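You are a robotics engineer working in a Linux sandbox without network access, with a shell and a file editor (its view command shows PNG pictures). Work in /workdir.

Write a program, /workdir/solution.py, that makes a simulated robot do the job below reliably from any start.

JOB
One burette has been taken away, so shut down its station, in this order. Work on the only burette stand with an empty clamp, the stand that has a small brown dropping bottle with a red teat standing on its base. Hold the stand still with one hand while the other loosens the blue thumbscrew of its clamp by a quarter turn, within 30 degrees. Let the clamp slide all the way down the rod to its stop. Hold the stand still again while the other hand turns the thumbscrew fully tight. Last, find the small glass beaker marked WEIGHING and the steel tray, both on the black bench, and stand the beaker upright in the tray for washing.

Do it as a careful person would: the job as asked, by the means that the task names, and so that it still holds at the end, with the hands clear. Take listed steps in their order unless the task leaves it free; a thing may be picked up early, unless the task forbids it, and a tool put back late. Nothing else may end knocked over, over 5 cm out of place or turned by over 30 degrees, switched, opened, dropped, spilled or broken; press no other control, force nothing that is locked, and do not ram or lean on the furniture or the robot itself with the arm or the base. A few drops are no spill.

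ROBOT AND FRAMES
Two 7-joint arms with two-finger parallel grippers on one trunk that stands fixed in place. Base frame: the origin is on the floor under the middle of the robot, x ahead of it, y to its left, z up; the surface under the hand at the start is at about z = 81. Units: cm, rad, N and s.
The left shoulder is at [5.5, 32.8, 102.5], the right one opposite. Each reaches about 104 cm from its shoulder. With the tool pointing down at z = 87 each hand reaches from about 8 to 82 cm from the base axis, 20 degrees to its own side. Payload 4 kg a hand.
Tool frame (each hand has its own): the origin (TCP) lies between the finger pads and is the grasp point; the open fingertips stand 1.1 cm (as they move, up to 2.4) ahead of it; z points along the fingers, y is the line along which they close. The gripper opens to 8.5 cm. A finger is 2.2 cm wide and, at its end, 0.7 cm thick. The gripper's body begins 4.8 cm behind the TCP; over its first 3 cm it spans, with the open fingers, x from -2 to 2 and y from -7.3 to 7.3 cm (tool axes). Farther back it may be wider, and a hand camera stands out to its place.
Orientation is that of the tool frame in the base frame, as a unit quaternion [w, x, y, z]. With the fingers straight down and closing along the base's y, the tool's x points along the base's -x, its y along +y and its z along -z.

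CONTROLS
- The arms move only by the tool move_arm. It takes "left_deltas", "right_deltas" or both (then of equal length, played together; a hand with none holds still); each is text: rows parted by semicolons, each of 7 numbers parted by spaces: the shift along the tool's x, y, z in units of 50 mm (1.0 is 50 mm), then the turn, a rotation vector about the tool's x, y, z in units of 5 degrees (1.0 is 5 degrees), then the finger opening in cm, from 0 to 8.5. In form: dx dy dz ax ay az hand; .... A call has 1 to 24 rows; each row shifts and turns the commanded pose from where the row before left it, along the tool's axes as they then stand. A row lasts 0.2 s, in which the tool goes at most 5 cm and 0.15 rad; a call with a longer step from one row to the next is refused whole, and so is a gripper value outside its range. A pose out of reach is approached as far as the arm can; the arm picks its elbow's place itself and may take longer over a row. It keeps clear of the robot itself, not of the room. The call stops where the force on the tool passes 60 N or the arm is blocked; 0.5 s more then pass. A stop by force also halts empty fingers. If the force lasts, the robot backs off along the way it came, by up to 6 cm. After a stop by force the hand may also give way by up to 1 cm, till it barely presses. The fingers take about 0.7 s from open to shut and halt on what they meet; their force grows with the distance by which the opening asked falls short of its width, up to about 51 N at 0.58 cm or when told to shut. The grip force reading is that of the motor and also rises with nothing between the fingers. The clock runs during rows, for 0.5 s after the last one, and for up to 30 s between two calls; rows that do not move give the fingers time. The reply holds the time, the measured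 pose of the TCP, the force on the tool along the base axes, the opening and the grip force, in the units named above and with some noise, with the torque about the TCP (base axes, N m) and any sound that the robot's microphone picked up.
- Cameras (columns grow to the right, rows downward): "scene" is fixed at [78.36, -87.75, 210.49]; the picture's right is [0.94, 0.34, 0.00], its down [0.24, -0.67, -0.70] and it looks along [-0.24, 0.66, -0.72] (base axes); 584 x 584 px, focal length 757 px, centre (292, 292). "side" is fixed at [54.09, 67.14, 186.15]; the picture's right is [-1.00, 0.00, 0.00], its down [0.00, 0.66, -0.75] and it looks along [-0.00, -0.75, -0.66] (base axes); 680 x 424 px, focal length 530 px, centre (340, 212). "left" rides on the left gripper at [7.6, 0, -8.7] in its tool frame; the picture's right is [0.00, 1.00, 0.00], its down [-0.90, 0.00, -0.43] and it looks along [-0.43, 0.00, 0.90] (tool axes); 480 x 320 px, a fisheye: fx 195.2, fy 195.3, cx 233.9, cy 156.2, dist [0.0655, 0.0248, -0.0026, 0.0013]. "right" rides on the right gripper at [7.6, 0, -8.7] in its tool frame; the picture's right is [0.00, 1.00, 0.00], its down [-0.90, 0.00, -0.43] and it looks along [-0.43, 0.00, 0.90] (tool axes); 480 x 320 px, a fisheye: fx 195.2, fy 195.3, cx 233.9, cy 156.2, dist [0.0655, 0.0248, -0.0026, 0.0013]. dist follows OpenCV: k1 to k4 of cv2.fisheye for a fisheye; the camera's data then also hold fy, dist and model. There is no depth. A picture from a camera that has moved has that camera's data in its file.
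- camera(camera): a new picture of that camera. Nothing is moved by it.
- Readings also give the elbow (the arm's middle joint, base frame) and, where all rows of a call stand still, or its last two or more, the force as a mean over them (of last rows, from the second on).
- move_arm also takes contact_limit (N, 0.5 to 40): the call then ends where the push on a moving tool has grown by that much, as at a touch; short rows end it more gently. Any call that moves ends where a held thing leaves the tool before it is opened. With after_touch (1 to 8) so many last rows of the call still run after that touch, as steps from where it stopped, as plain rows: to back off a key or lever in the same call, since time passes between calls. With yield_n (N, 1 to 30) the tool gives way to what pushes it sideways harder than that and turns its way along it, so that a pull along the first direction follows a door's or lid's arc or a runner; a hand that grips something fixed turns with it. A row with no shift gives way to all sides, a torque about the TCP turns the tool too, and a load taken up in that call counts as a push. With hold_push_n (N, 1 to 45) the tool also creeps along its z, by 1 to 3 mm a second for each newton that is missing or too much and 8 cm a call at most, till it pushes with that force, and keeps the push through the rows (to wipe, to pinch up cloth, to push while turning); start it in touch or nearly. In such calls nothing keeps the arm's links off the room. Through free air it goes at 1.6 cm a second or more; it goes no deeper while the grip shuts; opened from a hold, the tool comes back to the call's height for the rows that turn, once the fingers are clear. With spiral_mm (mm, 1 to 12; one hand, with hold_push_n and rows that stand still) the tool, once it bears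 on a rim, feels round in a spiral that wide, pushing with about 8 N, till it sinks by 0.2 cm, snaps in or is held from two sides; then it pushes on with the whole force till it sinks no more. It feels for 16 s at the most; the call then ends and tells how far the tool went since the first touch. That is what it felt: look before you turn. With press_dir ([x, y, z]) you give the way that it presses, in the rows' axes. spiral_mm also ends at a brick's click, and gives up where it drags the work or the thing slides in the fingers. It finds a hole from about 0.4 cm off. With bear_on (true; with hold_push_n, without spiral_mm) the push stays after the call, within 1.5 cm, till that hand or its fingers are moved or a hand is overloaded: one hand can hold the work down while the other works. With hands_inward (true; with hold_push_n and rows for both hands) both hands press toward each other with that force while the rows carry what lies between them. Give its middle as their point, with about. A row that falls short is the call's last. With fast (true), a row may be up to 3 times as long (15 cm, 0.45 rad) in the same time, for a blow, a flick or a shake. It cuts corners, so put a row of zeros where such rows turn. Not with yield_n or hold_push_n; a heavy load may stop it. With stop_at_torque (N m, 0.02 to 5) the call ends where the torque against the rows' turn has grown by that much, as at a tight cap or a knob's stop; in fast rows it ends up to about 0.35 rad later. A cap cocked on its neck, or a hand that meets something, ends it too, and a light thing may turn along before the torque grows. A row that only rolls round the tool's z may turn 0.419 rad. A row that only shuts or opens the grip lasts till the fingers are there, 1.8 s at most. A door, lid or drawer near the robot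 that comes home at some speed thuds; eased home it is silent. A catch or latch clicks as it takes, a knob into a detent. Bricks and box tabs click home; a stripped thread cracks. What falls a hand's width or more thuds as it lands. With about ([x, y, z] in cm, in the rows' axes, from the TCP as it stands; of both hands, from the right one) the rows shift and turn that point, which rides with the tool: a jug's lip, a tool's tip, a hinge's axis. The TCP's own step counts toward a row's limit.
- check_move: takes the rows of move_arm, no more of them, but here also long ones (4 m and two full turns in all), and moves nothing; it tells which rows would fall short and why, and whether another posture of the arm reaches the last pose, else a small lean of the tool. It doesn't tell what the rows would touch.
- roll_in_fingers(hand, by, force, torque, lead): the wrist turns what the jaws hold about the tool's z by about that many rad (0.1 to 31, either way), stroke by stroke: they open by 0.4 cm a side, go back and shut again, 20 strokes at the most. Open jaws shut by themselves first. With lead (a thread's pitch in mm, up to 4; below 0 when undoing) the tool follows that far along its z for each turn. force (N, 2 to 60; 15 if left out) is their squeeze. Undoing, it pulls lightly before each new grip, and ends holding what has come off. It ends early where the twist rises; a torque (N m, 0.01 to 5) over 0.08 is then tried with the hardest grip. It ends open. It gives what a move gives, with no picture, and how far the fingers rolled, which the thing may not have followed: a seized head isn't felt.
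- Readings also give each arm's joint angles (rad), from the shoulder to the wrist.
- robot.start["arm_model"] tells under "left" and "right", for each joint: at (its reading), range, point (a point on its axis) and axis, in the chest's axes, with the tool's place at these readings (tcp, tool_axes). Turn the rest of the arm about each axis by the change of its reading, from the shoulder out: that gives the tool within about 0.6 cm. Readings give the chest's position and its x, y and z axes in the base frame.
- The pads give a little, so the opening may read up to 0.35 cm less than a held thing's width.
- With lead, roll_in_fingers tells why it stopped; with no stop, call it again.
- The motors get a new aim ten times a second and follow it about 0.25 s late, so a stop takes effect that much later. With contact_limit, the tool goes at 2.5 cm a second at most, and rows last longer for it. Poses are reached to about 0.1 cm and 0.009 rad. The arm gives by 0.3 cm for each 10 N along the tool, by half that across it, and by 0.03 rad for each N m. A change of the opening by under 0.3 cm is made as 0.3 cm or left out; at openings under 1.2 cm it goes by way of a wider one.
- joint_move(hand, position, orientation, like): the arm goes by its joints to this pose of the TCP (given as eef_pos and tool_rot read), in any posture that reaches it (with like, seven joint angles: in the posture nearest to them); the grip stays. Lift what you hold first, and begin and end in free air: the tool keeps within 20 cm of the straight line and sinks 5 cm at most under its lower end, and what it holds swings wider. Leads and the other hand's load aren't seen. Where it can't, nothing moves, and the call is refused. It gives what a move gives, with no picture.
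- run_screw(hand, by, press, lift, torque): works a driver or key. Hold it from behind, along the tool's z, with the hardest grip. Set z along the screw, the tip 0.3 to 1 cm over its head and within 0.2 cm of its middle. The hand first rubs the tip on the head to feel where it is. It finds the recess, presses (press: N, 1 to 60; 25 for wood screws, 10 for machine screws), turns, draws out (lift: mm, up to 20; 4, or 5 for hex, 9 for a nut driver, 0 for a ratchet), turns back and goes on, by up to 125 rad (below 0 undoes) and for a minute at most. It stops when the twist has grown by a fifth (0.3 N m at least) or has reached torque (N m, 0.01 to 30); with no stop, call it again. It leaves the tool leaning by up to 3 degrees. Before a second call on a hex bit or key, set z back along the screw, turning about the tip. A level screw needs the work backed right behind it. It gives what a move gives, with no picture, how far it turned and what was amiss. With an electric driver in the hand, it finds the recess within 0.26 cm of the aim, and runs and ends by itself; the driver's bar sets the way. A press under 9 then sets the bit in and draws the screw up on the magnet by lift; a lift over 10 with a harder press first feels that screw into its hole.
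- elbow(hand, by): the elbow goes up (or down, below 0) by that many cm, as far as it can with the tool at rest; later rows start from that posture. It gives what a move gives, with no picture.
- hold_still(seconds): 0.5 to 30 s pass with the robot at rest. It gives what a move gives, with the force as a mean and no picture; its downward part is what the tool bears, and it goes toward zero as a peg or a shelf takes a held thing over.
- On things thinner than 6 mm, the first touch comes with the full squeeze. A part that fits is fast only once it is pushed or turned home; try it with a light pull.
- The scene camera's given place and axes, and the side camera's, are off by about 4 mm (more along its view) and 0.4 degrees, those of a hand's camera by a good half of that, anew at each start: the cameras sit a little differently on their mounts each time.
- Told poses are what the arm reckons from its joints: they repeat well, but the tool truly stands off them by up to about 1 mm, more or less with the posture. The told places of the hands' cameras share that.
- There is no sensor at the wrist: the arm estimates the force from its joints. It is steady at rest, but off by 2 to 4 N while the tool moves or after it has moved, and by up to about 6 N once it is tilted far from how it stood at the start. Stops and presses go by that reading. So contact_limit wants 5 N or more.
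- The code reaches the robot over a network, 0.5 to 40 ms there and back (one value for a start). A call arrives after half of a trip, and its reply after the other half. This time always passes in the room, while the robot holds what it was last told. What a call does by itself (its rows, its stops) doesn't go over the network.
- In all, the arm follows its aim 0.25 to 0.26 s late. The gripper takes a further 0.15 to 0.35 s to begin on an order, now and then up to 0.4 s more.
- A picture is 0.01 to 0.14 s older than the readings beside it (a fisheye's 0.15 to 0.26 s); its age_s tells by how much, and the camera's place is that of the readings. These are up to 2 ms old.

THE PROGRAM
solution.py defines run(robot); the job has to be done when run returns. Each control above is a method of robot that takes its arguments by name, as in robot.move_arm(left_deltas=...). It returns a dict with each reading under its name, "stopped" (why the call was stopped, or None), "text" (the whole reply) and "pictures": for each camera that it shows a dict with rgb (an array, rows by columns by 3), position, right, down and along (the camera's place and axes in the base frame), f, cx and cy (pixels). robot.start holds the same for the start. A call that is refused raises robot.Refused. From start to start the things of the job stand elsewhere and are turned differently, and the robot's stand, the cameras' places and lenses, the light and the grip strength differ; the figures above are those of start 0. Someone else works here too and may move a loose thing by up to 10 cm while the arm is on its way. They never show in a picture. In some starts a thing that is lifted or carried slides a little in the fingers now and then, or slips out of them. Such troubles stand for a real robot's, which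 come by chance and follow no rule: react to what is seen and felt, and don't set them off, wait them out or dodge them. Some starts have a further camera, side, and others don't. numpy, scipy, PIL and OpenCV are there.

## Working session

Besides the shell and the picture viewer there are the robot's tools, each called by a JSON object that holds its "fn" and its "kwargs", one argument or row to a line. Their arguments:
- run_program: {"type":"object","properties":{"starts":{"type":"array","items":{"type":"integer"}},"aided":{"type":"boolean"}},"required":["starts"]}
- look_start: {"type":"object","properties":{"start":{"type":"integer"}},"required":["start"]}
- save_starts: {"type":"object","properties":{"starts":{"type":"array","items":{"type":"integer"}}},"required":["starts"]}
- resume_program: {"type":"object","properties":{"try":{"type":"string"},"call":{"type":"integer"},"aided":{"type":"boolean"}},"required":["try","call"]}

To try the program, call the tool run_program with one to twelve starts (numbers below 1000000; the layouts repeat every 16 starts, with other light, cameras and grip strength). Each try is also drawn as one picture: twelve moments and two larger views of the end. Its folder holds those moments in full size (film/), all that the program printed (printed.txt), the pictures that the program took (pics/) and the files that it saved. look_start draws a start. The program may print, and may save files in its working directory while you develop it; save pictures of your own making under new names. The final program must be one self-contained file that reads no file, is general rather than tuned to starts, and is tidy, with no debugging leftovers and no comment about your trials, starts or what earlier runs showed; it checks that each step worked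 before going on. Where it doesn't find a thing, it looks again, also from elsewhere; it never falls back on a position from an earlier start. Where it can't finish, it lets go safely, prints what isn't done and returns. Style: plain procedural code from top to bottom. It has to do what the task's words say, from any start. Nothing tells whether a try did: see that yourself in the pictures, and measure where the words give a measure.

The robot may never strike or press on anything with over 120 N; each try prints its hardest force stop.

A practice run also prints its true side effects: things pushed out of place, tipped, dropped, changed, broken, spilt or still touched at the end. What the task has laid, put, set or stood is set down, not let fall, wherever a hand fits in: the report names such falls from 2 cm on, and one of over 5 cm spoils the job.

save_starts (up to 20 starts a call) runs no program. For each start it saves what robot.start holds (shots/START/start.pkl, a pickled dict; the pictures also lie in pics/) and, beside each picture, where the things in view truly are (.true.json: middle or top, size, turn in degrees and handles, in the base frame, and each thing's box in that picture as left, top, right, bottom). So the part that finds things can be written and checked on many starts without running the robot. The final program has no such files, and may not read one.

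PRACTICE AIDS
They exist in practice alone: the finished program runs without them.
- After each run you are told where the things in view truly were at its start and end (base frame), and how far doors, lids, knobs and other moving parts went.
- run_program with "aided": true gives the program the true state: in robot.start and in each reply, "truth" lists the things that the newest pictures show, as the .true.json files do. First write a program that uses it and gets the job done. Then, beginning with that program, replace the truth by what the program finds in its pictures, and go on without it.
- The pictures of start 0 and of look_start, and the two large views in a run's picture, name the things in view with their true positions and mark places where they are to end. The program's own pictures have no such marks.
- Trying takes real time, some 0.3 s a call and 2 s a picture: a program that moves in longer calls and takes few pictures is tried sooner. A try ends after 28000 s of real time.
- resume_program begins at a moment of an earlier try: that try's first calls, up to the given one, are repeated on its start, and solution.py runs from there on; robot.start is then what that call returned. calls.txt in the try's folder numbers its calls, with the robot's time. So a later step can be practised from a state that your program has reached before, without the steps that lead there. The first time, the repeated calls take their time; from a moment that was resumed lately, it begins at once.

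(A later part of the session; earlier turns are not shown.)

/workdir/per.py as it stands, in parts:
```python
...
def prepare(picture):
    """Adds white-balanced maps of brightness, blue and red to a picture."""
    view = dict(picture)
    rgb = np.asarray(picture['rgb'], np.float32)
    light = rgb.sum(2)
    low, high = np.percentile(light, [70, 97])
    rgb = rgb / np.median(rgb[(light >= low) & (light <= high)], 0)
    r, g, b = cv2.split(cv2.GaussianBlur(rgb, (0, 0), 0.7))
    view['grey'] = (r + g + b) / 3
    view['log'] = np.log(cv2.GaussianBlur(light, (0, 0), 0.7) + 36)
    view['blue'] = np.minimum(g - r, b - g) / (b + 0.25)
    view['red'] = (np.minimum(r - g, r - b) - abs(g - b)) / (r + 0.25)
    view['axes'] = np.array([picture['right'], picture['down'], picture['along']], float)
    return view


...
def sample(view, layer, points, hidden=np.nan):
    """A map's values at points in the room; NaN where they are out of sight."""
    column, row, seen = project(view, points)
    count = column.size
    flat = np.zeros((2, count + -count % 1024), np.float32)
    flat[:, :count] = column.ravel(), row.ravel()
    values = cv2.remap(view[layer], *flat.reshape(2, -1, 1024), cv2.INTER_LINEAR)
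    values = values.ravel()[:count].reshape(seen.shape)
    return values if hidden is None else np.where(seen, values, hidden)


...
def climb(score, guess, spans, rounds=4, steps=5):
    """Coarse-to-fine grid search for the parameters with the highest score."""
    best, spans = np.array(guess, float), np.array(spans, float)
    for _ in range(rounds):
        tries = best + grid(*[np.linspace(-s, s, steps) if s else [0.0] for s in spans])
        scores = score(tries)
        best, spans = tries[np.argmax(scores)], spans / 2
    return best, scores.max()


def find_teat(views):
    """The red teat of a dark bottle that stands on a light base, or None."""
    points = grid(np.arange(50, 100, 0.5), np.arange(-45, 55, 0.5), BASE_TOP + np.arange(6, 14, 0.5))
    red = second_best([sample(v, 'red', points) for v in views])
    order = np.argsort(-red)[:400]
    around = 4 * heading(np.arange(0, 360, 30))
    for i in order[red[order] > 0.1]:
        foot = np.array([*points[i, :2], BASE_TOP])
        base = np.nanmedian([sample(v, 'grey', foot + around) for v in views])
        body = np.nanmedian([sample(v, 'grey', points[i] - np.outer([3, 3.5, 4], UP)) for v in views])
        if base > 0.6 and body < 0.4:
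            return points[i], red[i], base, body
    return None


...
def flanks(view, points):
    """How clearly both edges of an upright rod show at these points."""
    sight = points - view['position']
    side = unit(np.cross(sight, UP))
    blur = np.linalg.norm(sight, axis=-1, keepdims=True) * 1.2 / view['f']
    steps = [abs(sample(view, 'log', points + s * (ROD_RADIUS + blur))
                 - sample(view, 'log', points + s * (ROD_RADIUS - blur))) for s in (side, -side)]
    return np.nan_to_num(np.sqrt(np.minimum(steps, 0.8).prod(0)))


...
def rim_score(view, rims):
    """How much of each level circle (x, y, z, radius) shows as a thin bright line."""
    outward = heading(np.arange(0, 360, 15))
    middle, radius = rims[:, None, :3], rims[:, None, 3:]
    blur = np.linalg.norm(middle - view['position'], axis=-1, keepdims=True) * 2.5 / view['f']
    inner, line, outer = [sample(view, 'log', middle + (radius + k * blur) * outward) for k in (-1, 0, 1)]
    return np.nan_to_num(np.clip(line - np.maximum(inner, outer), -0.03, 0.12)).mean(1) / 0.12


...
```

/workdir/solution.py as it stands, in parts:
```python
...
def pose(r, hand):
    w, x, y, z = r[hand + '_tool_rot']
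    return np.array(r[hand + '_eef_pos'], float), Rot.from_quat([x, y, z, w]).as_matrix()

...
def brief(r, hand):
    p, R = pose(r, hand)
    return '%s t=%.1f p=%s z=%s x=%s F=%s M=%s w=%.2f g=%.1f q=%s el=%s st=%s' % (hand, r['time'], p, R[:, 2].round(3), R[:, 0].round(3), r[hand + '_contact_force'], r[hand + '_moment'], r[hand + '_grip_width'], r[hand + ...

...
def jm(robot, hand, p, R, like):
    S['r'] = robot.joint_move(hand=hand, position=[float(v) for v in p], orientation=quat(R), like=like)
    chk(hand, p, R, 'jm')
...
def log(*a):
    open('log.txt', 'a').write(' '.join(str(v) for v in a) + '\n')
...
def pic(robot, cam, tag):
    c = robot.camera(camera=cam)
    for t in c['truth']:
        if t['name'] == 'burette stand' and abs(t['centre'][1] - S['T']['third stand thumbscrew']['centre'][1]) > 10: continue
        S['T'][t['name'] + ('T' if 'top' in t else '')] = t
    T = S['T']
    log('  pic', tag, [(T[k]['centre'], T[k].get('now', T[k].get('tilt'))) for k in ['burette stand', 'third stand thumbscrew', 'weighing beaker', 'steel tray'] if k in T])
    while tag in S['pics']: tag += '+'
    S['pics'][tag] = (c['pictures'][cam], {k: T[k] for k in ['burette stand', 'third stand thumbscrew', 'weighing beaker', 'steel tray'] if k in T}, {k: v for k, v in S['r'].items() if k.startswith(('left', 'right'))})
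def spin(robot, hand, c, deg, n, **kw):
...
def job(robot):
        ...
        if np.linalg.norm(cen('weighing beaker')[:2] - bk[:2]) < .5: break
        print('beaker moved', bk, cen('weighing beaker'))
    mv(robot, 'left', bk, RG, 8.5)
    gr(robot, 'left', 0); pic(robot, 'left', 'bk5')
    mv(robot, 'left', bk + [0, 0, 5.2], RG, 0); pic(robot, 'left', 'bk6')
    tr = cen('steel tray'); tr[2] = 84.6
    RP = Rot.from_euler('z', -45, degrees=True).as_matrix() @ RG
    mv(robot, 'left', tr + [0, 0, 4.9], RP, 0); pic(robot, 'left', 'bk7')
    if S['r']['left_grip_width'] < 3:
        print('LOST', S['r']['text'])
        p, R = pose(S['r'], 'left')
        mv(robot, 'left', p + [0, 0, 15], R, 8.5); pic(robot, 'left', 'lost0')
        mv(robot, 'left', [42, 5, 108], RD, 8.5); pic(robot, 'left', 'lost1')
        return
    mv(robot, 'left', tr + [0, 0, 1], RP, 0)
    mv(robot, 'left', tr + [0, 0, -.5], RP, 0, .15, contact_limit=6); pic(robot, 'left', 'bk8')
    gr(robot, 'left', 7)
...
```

```bash
cd /workdir
cat > main.py <<'E'
"""Shuts down the burette stand that carries the dropping bottle, then stands the weighing beaker in the tray.

The right hand holds the stand's rod; the left hand turns the thumbscrew and carries the beaker.
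Everything is located with the two hand cameras. Lengths are in cm and angles in degrees.
"""
import cv2
import numpy as np
from scipy.spatial.transform import Rotation

UP = np.array([0.0, 0.0, 1.0])
OPEN = 8.5
CAMERA_PLACE = np.array([7.6, 0.0, -8.7])
CAMERA_AXES = np.array([[0.0, 1.0, 0.0], [-0.903, 0.0, -0.43], [-0.43, 0.0, 0.903]])
LEFT_SHOULDER = np.array([5.5, 32.8, 102.5])
WRIST_BEHIND = 31.0

BENCH = 81.0
BASE_TOP = BENCH + 1.8
ROD_RADIUS = 0.48
WING_AHEAD = 3.9
BEAKER_RADIUS = 2.4
BEAKER_HEIGHT = 5.6
BEAKER_GRIP = 3.1
TRAY_HALF = np.array([11.7, 8.7])
TRAY_RIM = BENCH + 4.2
TRAY_FLOOR = BENCH + 0.4


# ---------------------------------------------------------------- geometry

def unit(v):
    return v / np.linalg.norm(v, axis=-1, keepdims=True)


def heading(yaw):
    a = np.radians(yaw)
    return np.stack([np.cos(a), np.sin(a), 0 * a], -1)


def turned(axis, angle):
    return Rotation.from_rotvec(np.radians(angle) * axis).as_matrix()


def aim(yaw, pitch):
    """Tool axes with the fingers along a heading, pitched down, and the camera on top."""
    level = np.array([[0.0, 0.0, 1.0], [0.0, -1.0, 0.0], [1.0, 0.0, 0.0]])
    return Rotation.from_euler('ZY', [yaw, pitch], degrees=True).as_matrix() @ level


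def grid(*axes):
    return np.stack(np.meshgrid(*axes, indexing='ij'), -1).reshape(-1, len(axes))


def climb(score, guess, spans):
    """Coarse-to-fine grid search for the parameters with the highest score."""
    best = np.array(guess, float)
    for shrink in (1, 2, 4, 8):
        tries = best + grid(*[np.linspace(-s, s, 5) / shrink for s in spans])
        scores = score(tries)
        best = tries[np.argmax(scores)]
    return best, scores.max()


# ---------------------------------------------------------------- pictures

def prepare(picture):
    """Adds white-balanced maps of brightness, blue and red to a picture."""
    view = dict(picture)
    rgb = cv2.GaussianBlur(np.asarray(picture['rgb'], np.float32), (0, 0), 0.7)
    light = rgb.sum(2)
    low, high = np.percentile(light, [70, 97])
    r, g, b = cv2.split(rgb / np.median(rgb[(light >= low) & (light <= high)], 0))
    view['log'] = np.log(light + 36)
    view['grey'] = (r + g + b) / 3
    view['blue'] = np.minimum(g - r, b - g) / (b + 0.25)
    view['red'] = (np.minimum(r - g, r - b) - abs(g - b)) / (r + 0.25)
    view['axes'] = np.array([picture['right'], picture['down'], picture['along']], float)
    view['position'] = np.array(picture['position'], float)
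    return view


def distort(view, angle):
    return angle * np.polyval([*view['dist'][::-1], 1], angle ** 2)


def project(view, points):
    """Pixel columns and rows of points, and whether they are in sight past the open fingers."""
    x, y, z = np.moveaxis((points - view['position']) @ view['axes'].T, -1, 0)
    off = np.hypot(x, y) + 1e-9
    angle = np.arctan2(off, z)
    scale = distort(view, angle) / off
    u, v = x * scale, y * scale
    column, row = view['cx'] + view['f'] * u, view['cy'] + view['fy'] * v
    seen = (angle < 1.05) & (row > 1) & ((v < 0.14) | ((abs(u) < 0.33) & (v < 0.52)))
    return column, row, seen


def rays(view, columns, rows):
    u, v = (columns - view['cx']) / view['f'], (rows - view['cy']) / view['fy']
    off = np.hypot(u, v) + 1e-9
    angles = np.linspace(0, 1.4, 500)
    angle = np.interp(off, distort(view, angles), angles)
    return np.stack([u / off * np.sin(angle), v / off * np.sin(angle), np.cos(angle)], -1) @ view['axes']


def sample(view, layer, points, masked=True):
    """A map's values at points in the room; NaN where they are out of sight."""
    column, row, seen = project(view, points)
    count = column.size
    pixels = np.zeros((2, count + -count % 1024), np.float32)
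    pixels[:, :count] = column.ravel(), row.ravel()
    values = cv2.remap(view[layer], *pixels.reshape(2, -1, 1024), cv2.INTER_LINEAR)
    values = values.ravel()[:count].reshape(seen.shape)
    return np.where(seen, values, np.nan) if masked else values


def in_two_views(views, layer, points):
    """The value that at least two views reach at each point."""
    return np.sort(np.nan_to_num([sample(v, layer, points) for v in views]), 0)[-2]


def mount_error(views):
    """How far a hand's camera sits from its told place (camera axes), from the edges of the open pads."""
    edges = []
    for s in (1, -1):
        edges += [[1.2, s * 4.25, z, 0, s, 0] for z in np.linspace(-2.45, 0.6, 8)]
        edges += [[1.2, s * y, -2.65, 0, 0, 1] for y in np.linspace(4.4, 4.85, 4)]
        edges += [[-1.0, s * 4.25, z, 0, -s, 0] for z in np.linspace(-1, 0.6, 4)]
        edges += [[x, s * 4.25, 1.1, 0, -s, 0] for x in np.linspace(-0.6, 0.8, 4)]
    places, lighter = np.hsplit(np.array(edges), 2)
    places, lighter = (places - CAMERA_PLACE) @ CAMERA_AXES.T, 0.07 * lighter @ CAMERA_AXES.T

    def score(errors):
        sides = [[sample(v, 'log', v['position'] + (places - errors[:, None] + step) @ v['axes'], False)
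                  for v in views] for step in (lighter, -lighter)]
        return np.mean(np.subtract(*sides), (0, 2))

    tries = grid(np.arange(-0.6, 0.61, 0.1), np.arange(-0.6, 0.61, 0.1), np.arange(-1.2, 1.21, 0.15))
    error, clarity = climb(score, tries[np.argmax(score(tries))], [0.1, 0.1, 0.15])
    return error if clarity > 0.2 else np.zeros(3)


# ---------------------------------------------------------------- finding the stand and its thumbscrew

def find_teat(views):
    """The red teat of a dark bottle that stands on a light base, or None."""
    points = grid(np.arange(50, 100, 0.5), np.arange(-45, 55, 0.5), BASE_TOP + np.arange(6, 14, 0.5))
    red = in_two_views(views, 'red', points)
    reddest = np.argsort(-red)[:400]
    around = 4 * heading(np.arange(0, 360, 30))
    for teat in points[reddest[red[reddest] > 0.12]]:
        base = np.array([sample(v, 'grey', [*teat[:2], BASE_TOP] + around) for v in views])
        body = np.array([sample(v, 'grey', teat - np.outer([3, 3.5, 4], UP)) for v in views])
        if (base > 0.55).sum() > (base < 0.55).sum() and (body < 0.4).sum() > (body > 0.4).sum():
            return teat
    return None


def rod_at(rod, z):
    """Points on a rod that is given by its foot's x and y and their change with height."""
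    rise = np.asarray(z, float) - BASE_TOP
    x, y, dx, dy = np.moveaxis(rod, -1, 0)
    return np.stack(np.broadcast_arrays(x + dx * rise, y + dy * rise, BASE_TOP + rise), -1)


def flanks(view, points):
    """How clearly both edges of an upright rod show at these points."""
    sight = points - view['position']
    side = unit(np.cross(sight, UP))
    blur = np.linalg.norm(sight, axis=-1, keepdims=True) * 1.2 / view['f']
    steps = [abs(sample(view, 'log', points + s * (ROD_RADIUS + blur))
                 - sample(view, 'log', points + s * (ROD_RADIUS - blur))) for s in (side, -side)]
    return np.nan_to_num(np.sqrt(np.minimum(steps, 0.8).prod(0)))


def fit_rod(views, rod, length):
    """Sights the rod near the guess in each view and intersects the sightings. None if the last view lacks it."""
    rise = np.arange(1.5, length, 0.7)
    line = rod_at(rod, BASE_TOP + rise)
    shifts = grid(*[np.arange(-1.4, 1.41, 0.07)] * 2) @ [1 - rise / length, rise / length]
    trust = np.array([0.05, 0.05, 1, 1])
    equations, targets, clear = [np.diag(trust)], [trust * rod], []
    for view in views:
        side = unit(np.cross(line - view['position'], UP))
        tries = line + shifts[..., None] * side
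        scores = flanks(view, tries)
        best = np.argmax(scores.sum(1))
        clear.append(scores[best].sum() > 8)
        if clear[-1]:
            weight = scores[best] * 25 / np.linalg.norm(line - view['position'], axis=1)
            equations.append(np.hstack([side[:, :2], side[:, :2] * rise[:, None]]) * weight[:, None])
            targets.append((side * tries[best]).sum(1) * weight)
    if not clear[-1] or sum(clear) < 2:
        return None
    return np.linalg.lstsq(np.vstack(equations), np.concatenate(targets), rcond=None)[0]


def find_rod(views, teat):
    """The rod that rises from the base on which the bottle stands, or None."""
    offsets = np.arange(-13, 13, 0.25)
    feet = teat[:2] + grid(offsets, offsets)
    feet = feet[np.linalg.norm(feet - teat[:2], axis=1) > 2.5]
    rods = np.hstack([feet, 0 * feet])
    points = rod_at(rods[:, None], BASE_TOP + np.arange(1.5, 22, 1.5))
    scores = np.prod([flanks(v, points).mean(1) + 0.05 for v in views], 0)
    return fit_rod(views, rods[np.argmax(scores)], 30)


def find_heading(views, rod):
    """The heading from the stand's front to its back, from the front edge of its light base, or None."""
    def score(tries):
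        ahead = heading(tries[:, :1])
        along = np.cross(UP, ahead) * np.arange(-10, 10.1, 0.5)[:, None]
        edge = [*rod[:2], BENCH + 0.4] - tries[:, 1:, None] * ahead + along
        steps = [sample(v, 'grey', edge + 0.4 * ahead) - sample(v, 'grey', edge - 0.4 * ahead) for v in views]
        return np.nan_to_num(steps).mean((0, 2))

    tries = grid(np.arange(-40, 41, 1.5), np.arange(3, 14, 0.3))
    (yaw, _), clarity = climb(score, tries[np.argmax(score(tries))], [1.5, 0.3])
    return yaw if clarity > 0.2 else None


def find_wing(views, stand):
    """Roughly where the thumbscrew's blue wing stands in front of the rod, or None."""
    ahead = heading(stand['yaw'])
    tries = grid(np.arange(-2, 2.1, 0.25), np.arange(-1.5, 1.6, 0.25), BASE_TOP + np.arange(2, 62, 0.25))
    points = rod_at(stand['rod'], tries[:, 2]) + (tries[:, :2] - [WING_AHEAD, 0]) @ [ahead, np.cross(UP, ahead)]
    blue = in_two_views(views, 'blue', points)
    if blue.max() < 0.1:
        return None
    near = np.linalg.norm(points - points[np.argmax(blue)], axis=1) < 2.5
    return points[near & (blue > 0.6 * blue.max())].mean(0)


def wing_rays(view, guess):
    """Lines of sight to the blue patch nearest to the guess, if it has the wing's size; else None."""
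    column, row, _ = project(view, guess)
    scale = view['f'] / np.linalg.norm(guess - view['position'])
    rows, columns = np.indices(view['blue'].shape)
    away = np.hypot(columns - column, rows - row) / scale
    if away.min() > 0.5:
        return None
    blue = view['blue'] > max(0.05, np.percentile(view['blue'][away < 1.3], 90) / 2)
    if not blue[away < 1].any():
        return None
    labels = cv2.connectedComponents(np.uint8(blue))[1]
    patch = labels == labels.ravel()[np.argmin(np.where(blue, away, np.inf))]
    if not 0.8 < patch.sum() / scale ** 2 < 4.5 or away[patch].max() > 2.8:
        return None
    return rays(view, columns[patch], rows[patch])


def wing_angle(sights, yaw):
    """How far the wing is turned clockwise from upright, between -135 and 45."""
    ahead = heading(yaw)
    face = sights / (sights @ ahead)[:, None] @ np.array([UP, np.cross(ahead, UP)]).T
    (a, b), (_, c) = np.cov(face.T)
    return (np.degrees(np.arctan2(2 * b, a - c)) / 2 + 135) % 180 - 135


def locate_wing(views, guess, yaw):
    """The wing's middle and angle from close views, or None."""
    equations, targets, angles = [], [], []
    for view in views:
        sights = wing_rays(view, guess)
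        if sights is not None:
            sight = unit(sights.mean(0))
            equations.append(np.eye(3) - np.outer(sight, sight))
            targets.append(equations[-1] @ view['position'])
            angles.append(wing_angle(sights, yaw))
    if len(angles) < 2:
        return None
    equations, targets = np.vstack(equations), np.concatenate(targets)
    middle = np.linalg.lstsq(equations, targets, rcond=None)[0]
    if abs(equations @ middle - targets).max() > 0.35 or np.linalg.norm(middle - guess) > 2:
        return None
    return middle, np.median(angles)


# ---------------------------------------------------------------- finding the beaker and the tray

def rim_score(view, rims):
    """How much of each level circle (x, y, z, radius) shows as a thin bright line."""
    outward = heading(np.arange(0, 360, 15))
    middle, radius = rims[:, None, :3], rims[:, None, 3:]
    blur = np.linalg.norm(middle - view['position'], axis=-1, keepdims=True) * 2.5 / view['f']
    inner, line, outer = [sample(view, 'log', middle + (radius + k * blur) * outward) for k in (-1, 0, 1)]
    return np.nan_to_num(np.clip(line - np.maximum(inner, outer), -0.03, 0.12)).mean(1) / 0.12


def find_rims(views, middle, reach, step, floor):
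    """The likeliest places of the small beaker's rim around a point, with their scores, best first."""
    def score(rims):
        return np.mean([rim_score(v, rims) for v in views], 0)

    xs, ys = [np.arange(m - r, m + r, step) for m, r in zip(middle, reach)]
    rims = grid(xs, ys, [floor + BEAKER_HEIGHT], [BEAKER_RADIUS])
    scores = score(rims)
    found = []
    for _ in range(3):
        best = rims[np.argmax(scores)]
        rim, clarity = climb(score, best, [step, step, 0.15, 0.05])
        found.append((np.array([*rim[:2], floor]), clarity))
        scores[np.linalg.norm(rims - best, axis=1) < 4] = -1
    return sorted(found, key=lambda f: -f[1])


def tray_sides(view, trays, blur):
    """How well each of the four sides of each tray (x, y, heading) stands out from the dark bench."""
    sides = []
    for turn, (reach, half) in zip((0, 90, 180, 270), (TRAY_HALF, TRAY_HALF[::-1]) * 2):
        out = heading(trays[:, 2:] + turn)
        along = np.cross(UP, out) * np.linspace(3 - half, half - 3, 5)[:, None]
        edge = trays[:, None] * [1, 1, 0] + TRAY_RIM * UP + reach * out + along
        step = sample(view, 'log', edge - blur * out) - sample(view, 'log', edge + blur * out)
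        sides.append(np.nan_to_num(np.clip(step, -0.3, 0.6)).mean(1) / 0.6)
    return np.array(sides)


def find_tray(views, middle, reach):
    """The tray (x, y, heading) around a point, and its score."""
    def score(trays, blur):
        sides = np.mean([tray_sides(v, trays, blur) for v in views], 0)
        return np.sort(sides, 0)[:3].mean(0)

    xs, ys = [np.arange(m - r, m + r, 0.8) for m, r in zip(middle, reach)]
    tries = [grid(xs, ys, [yaw]) for yaw in np.arange(0, 180, 6)]
    scores = np.concatenate([score(t, 0.6) for t in tries])
    return climb(lambda t: score(t, 0.35), np.vstack(tries)[np.argmax(scores)], [0.8, 0.8, 4])


def on_tray_floor(tray, foot):
    offset = turned(UP, -tray[2])[:2, :2] @ (foot[:2] - tray[:2])
    return bool(np.all(abs(offset) < TRAY_HALF - 3.2 - BEAKER_RADIUS))


# ---------------------------------------------------------------- moving and looking

def pose(rig, hand):
    w, x, y, z = rig[hand + '_tool_rot']
    return np.array(rig[hand + '_eef_pos'], float), Rotation.from_quat([x, y, z, w]).as_matrix()


def play(rig, hand, poses, **limits):
    """Leads a hand through poses, the first being its present one. Returns why it was stopped, or None."""
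    rows = []
    for (p0, r0), (p1, r1) in zip(poses, poses[1:]):
        turn = Rotation.from_matrix(r0.T @ r1).as_rotvec(degrees=True)
        rows.append(' '.join('%.5f' % v for v in [*r0.T @ (p1 - p0) / 5, *turn / 5, rig['asked'][hand]]))
    for first in range(0, len(rows), 24):
        rig.update(rig['robot'].move_arm(**{hand + '_deltas': '; '.join(rows[first:first + 24])}, **limits))
        if rig['stopped']:
            break
    return rig['stopped']


def line_to(rig, hand, place, axes, step):
    p, r = pose(rig, hand)
    turn = Rotation.from_matrix(r.T @ axes).as_rotvec()
    count = int(max(np.linalg.norm(place - p) / step, np.linalg.norm(turn) / 0.13)) + 1
    return [(p + (place - p) * t, r @ Rotation.from_rotvec(turn * t).as_matrix())
            for t in np.linspace(0, 1, count + 1)]


def move(rig, hand, place, axes, opening=None, step=4.0):
    """A straight move that has to arrive; it ends with the arm at rest."""
    if opening is not None:
        rig['asked'][hand] = opening
    place = np.array(place, float)
    stopped = play(rig, hand, line_to(rig, hand, place, axes, step) + [(place, axes)] * 2)
    p, r = pose(rig, hand)
    if stopped or np.linalg.norm(p - place) > 1 or Rotation.from_matrix(r.T @ axes).magnitude() > 0.08:
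        raise RuntimeError('the %s hand did not get to %s' % (hand, place.round()))


def feel_to(rig, hand, place, axes, step):
    """A slow straight move that ends at a touch. Returns whether it was stopped."""
    return bool(play(rig, hand, line_to(rig, hand, place, axes, step), contact_limit=7))


def grip(rig, hand, opening):
    rig['asked'][hand] = opening
    play(rig, hand, [pose(rig, hand)] * 2)
    return rig[hand + '_grip_width']


def let_go(rig, hand, opening, back):
    grip(rig, hand, opening)
    p, r = pose(rig, hand)
    move(rig, hand, p - back * r[:, 2], r, step=2.5)


def look(rig, hand):
    """A picture from a hand's camera, with the camera's place corrected by how it sees its own fingers."""
    view = prepare(rig['robot'].camera(camera=hand)['pictures'][hand])
    if rig[hand + '_grip_width'] > OPEN - 0.15 and len(rig['pad views'][hand]) < 4:
        rig['pad views'][hand].append(dict(view))
        rig['mount'][hand] = mount_error(rig['pad views'][hand])
    view['position'] = view['position'] + rig['mount'][hand] @ view['axes']
    return view


def look_from(rig, hand, place, axes):
    move(rig, hand, place, axes, OPEN)
    return look(rig, hand)


def get_ready(rig, hand, place, axes, posture):
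    """Brings an arm into the elbow-up posture in which its wrist can point ahead and roll."""
    x, y, z, w = Rotation.from_matrix(axes).as_quat().tolist()
    for shift in ([0, 0, 0], [0, 0, 3], [-3, 0, 3], [2, 0, 6]):
        try:
            rig.update(rig['robot'].joint_move(hand=hand, position=np.add(place, shift, dtype=float).tolist(),
                                               orientation=[w, x, y, z], like=posture))
        except rig['robot'].Refused:
            continue
        move(rig, hand, *pose(rig, hand))
        return
    raise RuntimeError('the %s arm found no way to its working posture' % hand)


# ---------------------------------------------------------------- the stand

def survey_stand(rig):
    """Finds the stand by the dropping bottle on its base, then the thumbscrew on its rod."""
    get_ready(rig, 'left', [42, 8, 112], aim(-25, 25), [0.6, 0.2, -0.4, 2.2, -1.0, -0.7, 0.8])
    views = [look(rig, 'left')]
    get_ready(rig, 'right', [45, -16, 116], aim(20, 28), [0.3, 0.3, -0.6, 2.2, -0.8, -0.7, 0.8])
    views.append(look(rig, 'right'))
    for place, yaw in (([50, 18, 110], -5), ([51, 7, 108], 0), ([52, 26, 112], -15), ([47, 3, 112], -30)):
        views.append(look_from(rig, 'left', place, aim(yaw, 20)))
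        teat = find_teat(views)
        rod = None if teat is None else find_rod(views, teat)
        yaw = None if rod is None else find_heading(views, rod)
        if yaw is not None:
            break
    else:
        raise RuntimeError('no stand with a dropping bottle on its base was found')
    stand = {'rod': rod, 'yaw': yaw, 'views': views}

    upper = []
    for side, height in ((6, 130), (-7, 130), (1, 122), (-5, 116)):
        place = rod_at(stand['rod'], height) + turned(UP, yaw) @ [-17, side, 0]
        upper.append(look_from(rig, 'left', place, aim(yaw - 2 - side, 0)))
        rod = fit_rod(views + upper, stand['rod'], 58) if len(upper) > 1 else None
        wing = None if rod is None else find_wing(upper, dict(stand, rod=rod))
        if wing is not None:
            return dict(stand, rod=rod, views=views + upper, wing=wing)
    raise RuntimeError('no blue thumbscrew was found on the stand')


def hold_stand(rig, stand, height):
    """The right hand takes the rod, coming in at a slant so that the left has room."""
    axes = aim(stand['yaw'] + 40, 0)
    for back in (11, 14, 9):
        view = look_from(rig, 'right', rod_at(stand['rod'], height) - back * axes[:, 2], axes)
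        rod = fit_rod(stand['views'] + [view], stand['rod'], 58)
        if rod is None:
            continue
        spot = rod_at(rod, height)
        move(rig, 'right', spot - 4 * axes[:, 2], axes, 5)
        move(rig, 'right', spot, axes, step=1.5)
        if 0.6 < grip(rig, 'right', 0) < 1.4:
            return
        let_go(rig, 'right', 5, 10)
    raise RuntimeError('the right hand could not take hold of the rod')


def sight_wing(rig, stand, stations):
    """Looks at the wing from near by until two views agree. Stations are tool axes and a distance."""
    views = []
    for axes, back in stations:
        views.append(look_from(rig, 'left', stand['wing'] - back * axes[:, 2], axes))
        found = locate_wing(views[-3:], stand['wing'], stand['yaw'])
        if found is not None:
            stand['wing'], angle = found
            return angle
    raise RuntimeError('the thumbscrew was lost from sight')


def take_wing(rig, middle, axes):
    """Pinches the wing with the front of the left pads. Returns the grip's width, or None with the hand clear."""
    move(rig, 'left', middle - 4.5 * axes[:, 2], axes, 3)
    if not feel_to(rig, 'left', middle - 1.0 * axes[:, 2], axes, 0.5):
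        width = grip(rig, 'left', 0)
        if 0.7 < width < 1.6:
            return width
    let_go(rig, 'left', 3, 5)
    return None


def turn_wing(rig, stand, middle, angle, step, **limits):
    """Turns the held wing clockwise about the screw's axis. Returns how far the hand went."""
    if not 0.6 < rig['right_grip_width'] < 1.4:
        raise RuntimeError('the right hand has lost the rod')
    axis = heading(stand['yaw'])
    p, r = pose(rig, 'left')
    turns = [turned(axis, a) for a in np.linspace(0, angle, int(abs(angle) / step) + 2)]
    play(rig, 'left', [(middle + t @ (p - middle), t @ r) for t in turns], **limits)
    return Rotation.from_matrix(pose(rig, 'left')[1] @ r.T).as_rotvec(degrees=True) @ axis


def loosen(rig, stand):
    """Undoes the thumbscrew by a quarter turn; the left hand keeps hold of it."""
    hold_stand(rig, stand, stand['wing'][2] - 24.5)
    axis, level = heading(stand['yaw']), aim(stand['yaw'], 0)
    stations = [(turned(axis, roll) @ level, back) for roll, back in ((-90, 6), (0, 6), (-45, 8), (0, 9))]
    for _ in range(3):
        stand['tight'] = sight_wing(rig, stand, stations)
        width = take_wing(rig, stand['wing'], turned(axis, stand['tight']) @ level)
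        if width is not None:
            went = turn_wing(rig, stand, stand['wing'], -90, 6)
            if abs(went + 90) > 10 or abs(rig['left_grip_width'] - width) > 0.25:
                raise RuntimeError('the thumbscrew did not follow the hand')
            return
    raise RuntimeError('the left hand could not take hold of the thumbscrew')


def let_clamp_slide(rig, stand):
    """Takes both hands out of the clamp's way and sees that it has come to rest at the foot of the rod."""
    let_go(rig, 'right', 5, 17)
    let_go(rig, 'left', 3, 8)
    p, r = pose(rig, 'right')
    move(rig, 'right', [*p[:2], BASE_TOP + 37], r, OPEN)
    yaw, views = stand['yaw'], []
    for side, height, pitch in ((4, 23, 20), (-4, 17, 25), (3, 19, 20), (-3, 20, 22)):
        place = rod_at(stand['rod'], BASE_TOP + height) + turned(UP, yaw) @ [-16.5, side, 0]
        views.append(look_from(rig, 'left', place, aim(yaw + 2 - 2 * side, pitch)))
        wing = find_wing(views[-2:], stand) if len(views) > 1 else None
        if wing is not None and wing[2] < BASE_TOP + 11:
            stand['wing'] = wing
            return
    raise RuntimeError('the clamp was not seen at the foot of the rod')


def tighten(rig, stand):
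    """Turns the thumbscrew back until it is felt to be tight, with the hand slanted up off the bench."""
    hold_stand(rig, stand, BASE_TOP + 37)
    axis, front, slant = heading(stand['yaw']), aim(stand['yaw'] + 10, 25), aim(stand['yaw'] + 30, 15)
    stations = [(front, 7), (turned(axis, -90) @ slant, 8), (turned(axis, -45) @ slant, 8), (front, 10)]
    for _ in range(3):
        angle = sight_wing(rig, stand, stations)
        middle = stand['wing'] - 0.12 * UP
        if take_wing(rig, middle, turned(axis, angle) @ slant) is None:
            continue
        left = stand['tight'] - angle
        if left > 30:
            left -= turn_wing(rig, stand, middle, left - 25, 6, stop_at_torque=1.0)
        for torque in (0.6, 0.8, 1.0):
            left -= turn_wing(rig, stand, middle, max(left, 0) + 20, 2.2, stop_at_torque=torque)
            if left < 8:
                break
        firm = bool(rig['stopped'])
        let_go(rig, 'left', 3, 6)
        sights = wing_rays(look_from(rig, 'left', stand['wing'] - 7 * front[:, 2], front), stand['wing'])
        if firm and sights is not None and wing_angle(sights, stand['yaw']) > stand['tight'] - 10:
            let_go(rig, 'right', 5, 14)
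            return
    raise RuntimeError('the thumbscrew could not be turned tight')


# ---------------------------------------------------------------- the beaker

def survey_bench(rig):
    """Looks down on the bench for the tray and the likeliest places of the beaker."""
    views = [look_from(rig, 'left', [41, y, 108], aim(0, 80)) for y in (-14, 5, 24)]
    tray, clarity = find_tray(views, [47, 0], [20, 50])
    return (tray if clarity > 0.25 else None), find_rims(views, [47, 3], [22, 50], 0.3, BENCH)


def grasp_axes(stand, foot):
    """Leans the hand away from the stand as far as the wrist's reach allows."""
    near = (stand['wing'] - foot) @ heading(stand['yaw']) < 8
    for pitch in (50 if near else 62, 75, 90):
        axes = aim(0, pitch)
        if np.linalg.norm(foot + 3 * UP - WRIST_BEHIND * axes[:, 2] - LEFT_SHOULDER) > 36:
            break
    return axes


def pick_up(rig, stand, foot):
    """Closes in on the beaker, following it if it was moved, and grips it. Returns whether it is held."""
    for _ in range(4):
        axes = grasp_axes(stand, foot)
        view = look_from(rig, 'left', foot + BEAKER_GRIP * UP - 8 * axes[:, 2], axes)
        seen, clarity = find_rims([view], foot, [13, 13], 0.15, foot[2])[0]
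        if clarity < 0.55:
            return False
        moved, foot = np.linalg.norm(seen - foot), seen
        if moved > 1.5:
            continue
        move(rig, 'left', foot + BEAKER_GRIP * UP - 6.5 * axes[:, 2], axes)
        if not feel_to(rig, 'left', foot + BEAKER_GRIP * UP, axes, 0.5):
            if 4.0 < grip(rig, 'left', 0) < 5.0:
                return True
        let_go(rig, 'left', OPEN, 8)
    return False


def carry_to_tray(rig, tray):
    """Carries the held beaker just clear of the tray's rim and sets it down. Returns whether it got there."""
    p, r = pose(rig, 'left')
    height = TRAY_RIM + BEAKER_GRIP + 1.5
    axes = turned(UP, -45) @ r
    try:
        move(rig, 'left', [*p[:2], height], r, step=1.5)
        for _ in range(3):
            move(rig, 'left', [*tray[:2], height], axes, step=2.5)
            seen, clarity = find_tray([look(rig, 'right')], tray, [12, 12])
            rig.setdefault('log', []).append((seen, clarity))
            if clarity < 0.25 or np.linalg.norm(seen[:2] - tray[:2]) < 1.5:
                break
            tray = seen
    except RuntimeError:
        if rig['left_grip_width'] > 4.0:
            raise
    if rig['left_grip_width'] < 4.0:
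        return False
    return set_down(rig)


def set_down(rig):
    """Lowers the held beaker until it touches. Returns whether it then stands on something, still held."""
    p, r = pose(rig, 'left')
    feel_to(rig, 'left', np.array([*p[:2], TRAY_FLOOR + BEAKER_GRIP + 2.5]), r, 0.5)
    touched = feel_to(rig, 'left', np.array([*p[:2], BENCH + BEAKER_GRIP - 0.4]), r, 0.15)
    return touched and rig['left_grip_width'] > 4.0


def beaker_in_tray(rig, tray):
    """Looks into the tray from a few sides for the rim of the upright beaker."""
    for yaw, pitch in ((-45, 62), (-10, 62), (-45, 80)):
        axes = aim(yaw, pitch)
        view = look_from(rig, 'left', [*tray[:2], TRAY_FLOOR + BEAKER_GRIP] - 13 * axes[:, 2], axes)
        seen, clarity = find_tray([view], tray, [12, 12])
        tray = seen if clarity > 0.25 else tray
        foot, clarity = find_rims([view], tray, [8, 8], 0.15, TRAY_FLOOR)[0]
        if clarity > 0.5 and on_tray_floor(tray, foot):
            return True
    return False


def stand_beaker_in_tray(rig, stand):
    move(rig, 'right', [46, -44, 126], aim(30, 30), OPEN)
    move(rig, 'left', [47, 3, 108], aim(-35, 25), OPEN)
    move(rig, 'left', [44, 5, 108], aim(-35, 80))
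    for _ in range(4):
        tray, rims = survey_bench(rig)
        if tray is None:
            continue
        move(rig, 'right', [tray[0] - 2, tray[1] - 24, 118], aim(60, 45))
        if not any(pick_up(rig, stand, foot) for foot, clarity in rims if clarity > 0.2):
            continue
        carry_to_tray(rig, tray)
        let_go(rig, 'left', 7, 9)
        if beaker_in_tray(rig, tray):
            return
    raise RuntimeError('the beaker could not be stood in the tray')


# ---------------------------------------------------------------- the job

def withdraw(rig):
    """Opens each hand that grips something and backs it off."""
    for hand in ('right', 'left'):
        if rig['asked'][hand] < OPEN:
            try:
                let_go(rig, hand, min(OPEN, rig[hand + '_grip_width'] + 2.5), 12)
            except (RuntimeError, rig['robot'].Refused):
                print('The %s hand could not back off.' % hand)


def run(robot):
    rig = dict(robot.start, robot=robot)
    rig['asked'] = {'left': OPEN, 'right': OPEN}
    rig['pad views'] = {'left': [], 'right': []}
    rig['mount'] = {'left': np.zeros(3), 'right': np.zeros(3)}
    steps = [('loosen the thumbscrew', loosen), ('let the clamp slide down', let_clamp_slide),
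             ('tighten the thumbscrew', tighten), ('stand the beaker in the tray', stand_beaker_in_tray)]
    try:
        stand = survey_stand(rig)
        while steps:
            steps[0][1](rig, stand)
            steps.pop(0)
    except (RuntimeError, robot.Refused) as trouble:
        withdraw(rig)
        print('Stopped: %s. Not done: %s.' % (trouble, ', '.join(name for name, _ in steps)))
        return
    print('The station is shut down and the beaker stands in the tray.')
E
cat > dbg.py <<'E'


# ======== development logging
import pickle, functools, time as _time
np.set_printoptions(precision=2, suppress=True, linewidth=220)
_V = []; _T = {}
def _log(*a): open('log.txt', 'a').write(' '.join(str(v) for v in a) + '\n')
def _s(x):
    if isinstance(x, np.ndarray): return str(x) if x.size < 10 else 'arr%s' % (x.shape,)
    if isinstance(x, (float, np.floating)): return '%.2f' % x
    if isinstance(x, dict): return '{}'
    if isinstance(x, (list, tuple)): return '(' + ', '.join(_s(v) for v in x) + ')'
    return str(x)
def _wrap(name):
    f = globals()[name]
    def g(*a, **k):
        r = f(*a, **k); _log('   ', name, '->', _s(r)); return r
    globals()[name] = g
for _n in 'mount_error find_teat fit_rod find_heading find_wing locate_wing wing_angle find_rims find_tray take_wing turn_wing pick_up carry_to_tray set_down beaker_in_tray'.split() + globals().get('_MORE', []):
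    if _n in globals(): _wrap(_n)
_look, _play, _run = look, play, run
def look(rig, hand):
    class R:
        def camera(self, camera):
            c = rig['robot'].camera(camera=camera); self.c = c; return c
    r = R(); v = _look(dict(rig, robot=r), hand)
    for t in r.c.get('truth', []):
        if t['name'] in ('third stand thumbscrew', 'weighing beaker', 'steel tray') and 'top' not in t: _T[t['name']] = t
    _V.append(dict({k: v[k] for k in ('rgb', 'position', 'right', 'down', 'along', 'f', 'fy', 'cx', 'cy', 'dist')}, hand=hand, truth=dict(_T)))
    _log('PIC', len(_V) - 1, hand, [(t['centre'], t.get('now', t.get('tilt'))) for t in _T.values()])
    return v
def play(rig, hand, poses, **limits):
    s = _play(rig, hand, poses, **limits)
    p, r = pose(rig, hand)
    _log('%s t=%.1f n=%d p=%s z=%s e=%s %.3f F=%s M=%s w=%.2f q=%s %s %s' % (hand[0], rig['time'], len(poses) - 1, p, r[:, 2], p - poses[-1][0], Rotation.from_matrix(r.T @ poses[-1][1]).magnitude(), rig[hand + '_contact_force'], rig[hand + '_moment'], rig[hand + '_grip_width'], np.round(rig[hand + '_joint angles'], 1), limits or '', str(s)[:110] if s else ''), [l for l in rig['text'].split('\n') if 'sound' in l or 'hear' in l] or '')
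    return s
def run(robot):
    try: _run(robot)
    finally: pickle.dump(_V, open('views.pkl', 'wb'))
E
cat main.py dbg.py > solution.py; python3 -c "import solution"
```

```text
(no output)
```

{"fn": "run_program", "kwargs": {
  "starts": [21],
  "aided": true
}}

```text
start 21: the program ran to its end; ended at 70 s after 38 calls; force stops 0; side effects: none; picture: runs/009_start21/film.png
truly, at the start (base frame, cm): burette stand middle [78.2, 15.6, 111.9], turned -90.0 degrees; third stand thumbscrew middle [73.0, 17.6, 134.4], turned to 0.0 degrees (shut 0.0, open 180.0); third stand burette clamp middle [76.5, 16.8, 134.4], slid to -0.0 (shut 0.0, open 43.0); weighing beaker middle [59.4, 1.5, 84.0], turned -109.0 degrees; steel tray top [47.0, -10.0, 81.3], turned -90.0 degrees; small glass funnel middle [50.0, -35.0, 86.1], turned -90.0 degrees; steel tray middle [47.0, -10.0, 83.1], turned -90.0 degrees; upturned acid burette clamp lever middle [73.9, -25.0, 134.4], turned to -0.5 degrees (shut 0.0, open 35.0); third stand free clamp lever middle [74.0, 23.1, 134.4], turned to -12.0 degrees (shut 0.0, open 35.0); acid burette stopcock middle [71.6, 61.2, 119.9], turned to 0.0 degrees (shut 0.0, open 90.0); fourth stand thumbscrew middle [73.0, -16.6, 134.1], turned to -0.0 degrees (shut 0.0, open 180.0); alkali burette clamp lever middle [73.9, 44.2, 136.7], turned to -0.5 degrees (shut 0.0, open 35.0)
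truly, at the end (base frame, cm): burette stand middle [78.1, 15.7, 111.9], turned -91.0 degrees; third stand thumbscrew middle [72.9, 17.7, 134.4], turned to 89.2 degrees (shut 0.0, open 180.0); third stand burette clamp middle [76.4, 16.9, 134.4], slid to 0.0 (shut 0.0, open 43.0); weighing beaker middle [59.4, 1.5, 84.0], turned -109.0 degrees; steel tray top [47.0, -10.0, 81.3], turned -90.0 degrees; upturned alkali burette clamp lever middle [73.7, 8.8, 134.4], turned to -12.0 degrees (shut 0.0, open 35.0); amber alkali burette clamp lever middle [73.9, -8.7, 133.9], turned to -0.5 degrees (shut 0.0, open 35.0); dropper middle [80.7, 20.7, 90.8], turned -121.0 degrees; amber alkali burette middle [74.0, -7.9, 139.9], turned 89.0 degrees; third stand free clamp lever middle [73.9, 23.2, 134.4], turned to -12.0 degrees (shut 0.0, open 35.0); reagent bottle middle [87.1, 16.3, 123.1], turned -130.0 degrees; dropping bottle middle [80.7, 20.7, 88.0], turned -121.0 degrees; beaker middle [86.0, -8.3, 116.1], turned -142.0 degrees; bottle cap middle [87.1, 16.3, 131.3], turned -130.0 degrees; fourth stand thumbscrew middle [73.0, -16.6, 134.1], turned to -0.0 degrees (shut 0.0, open 180.0); fourth stand burette clamp middle [76.5, -16.7, 134.1], slid to 0.0 (shut 0.0, open 42.0)
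truly, parts that move: third stand thumbscrew turns from 0 (shut) to 180 (open) degrees: 0 at the start, 0 to 89.2 on the way, 89.2 at the end; third stand burette clamp slides from 0 (shut) to 430 (open) mm: -0 at the start, -0 to -0 on the way, 0 at the end; upturned acid burette clamp lever turns from 0 (shut) to 35 (open) degrees: -0.5 at the start, -0.5 to -0.5 on the way, -0.5 at the end; third stand free clamp lever turns from 0 (shut) to 35 (open) degrees: -12 at the start, -12 to -12 on the way, -12 at the end; acid burette stopcock turns from 0 (shut) to 90 (open) degrees: 0 at the start, 0 to 0 on the way, 0 at the end; fourth stand thumbscrew turns from 0 (shut) to 180 (open) degrees: -0 at the start, -0 to -0 on the way, -0 at the end; alkali burette clamp lever turns from 0 (shut) to 35 (open) degrees: -0.5 at the start, -0.5 to -0.5 on the way, -0.5 at the end; upturned alkali burette clamp lever turns from 0 (shut) to 35 (open) degrees: -12 at the start, -12 to -12 on the way, -12 at the end
Stopped: the clamp was not seen at the foot of the rod. Not done: let the clamp slide down, tighten the thumbscrew, stand the beaker in the tray.
```

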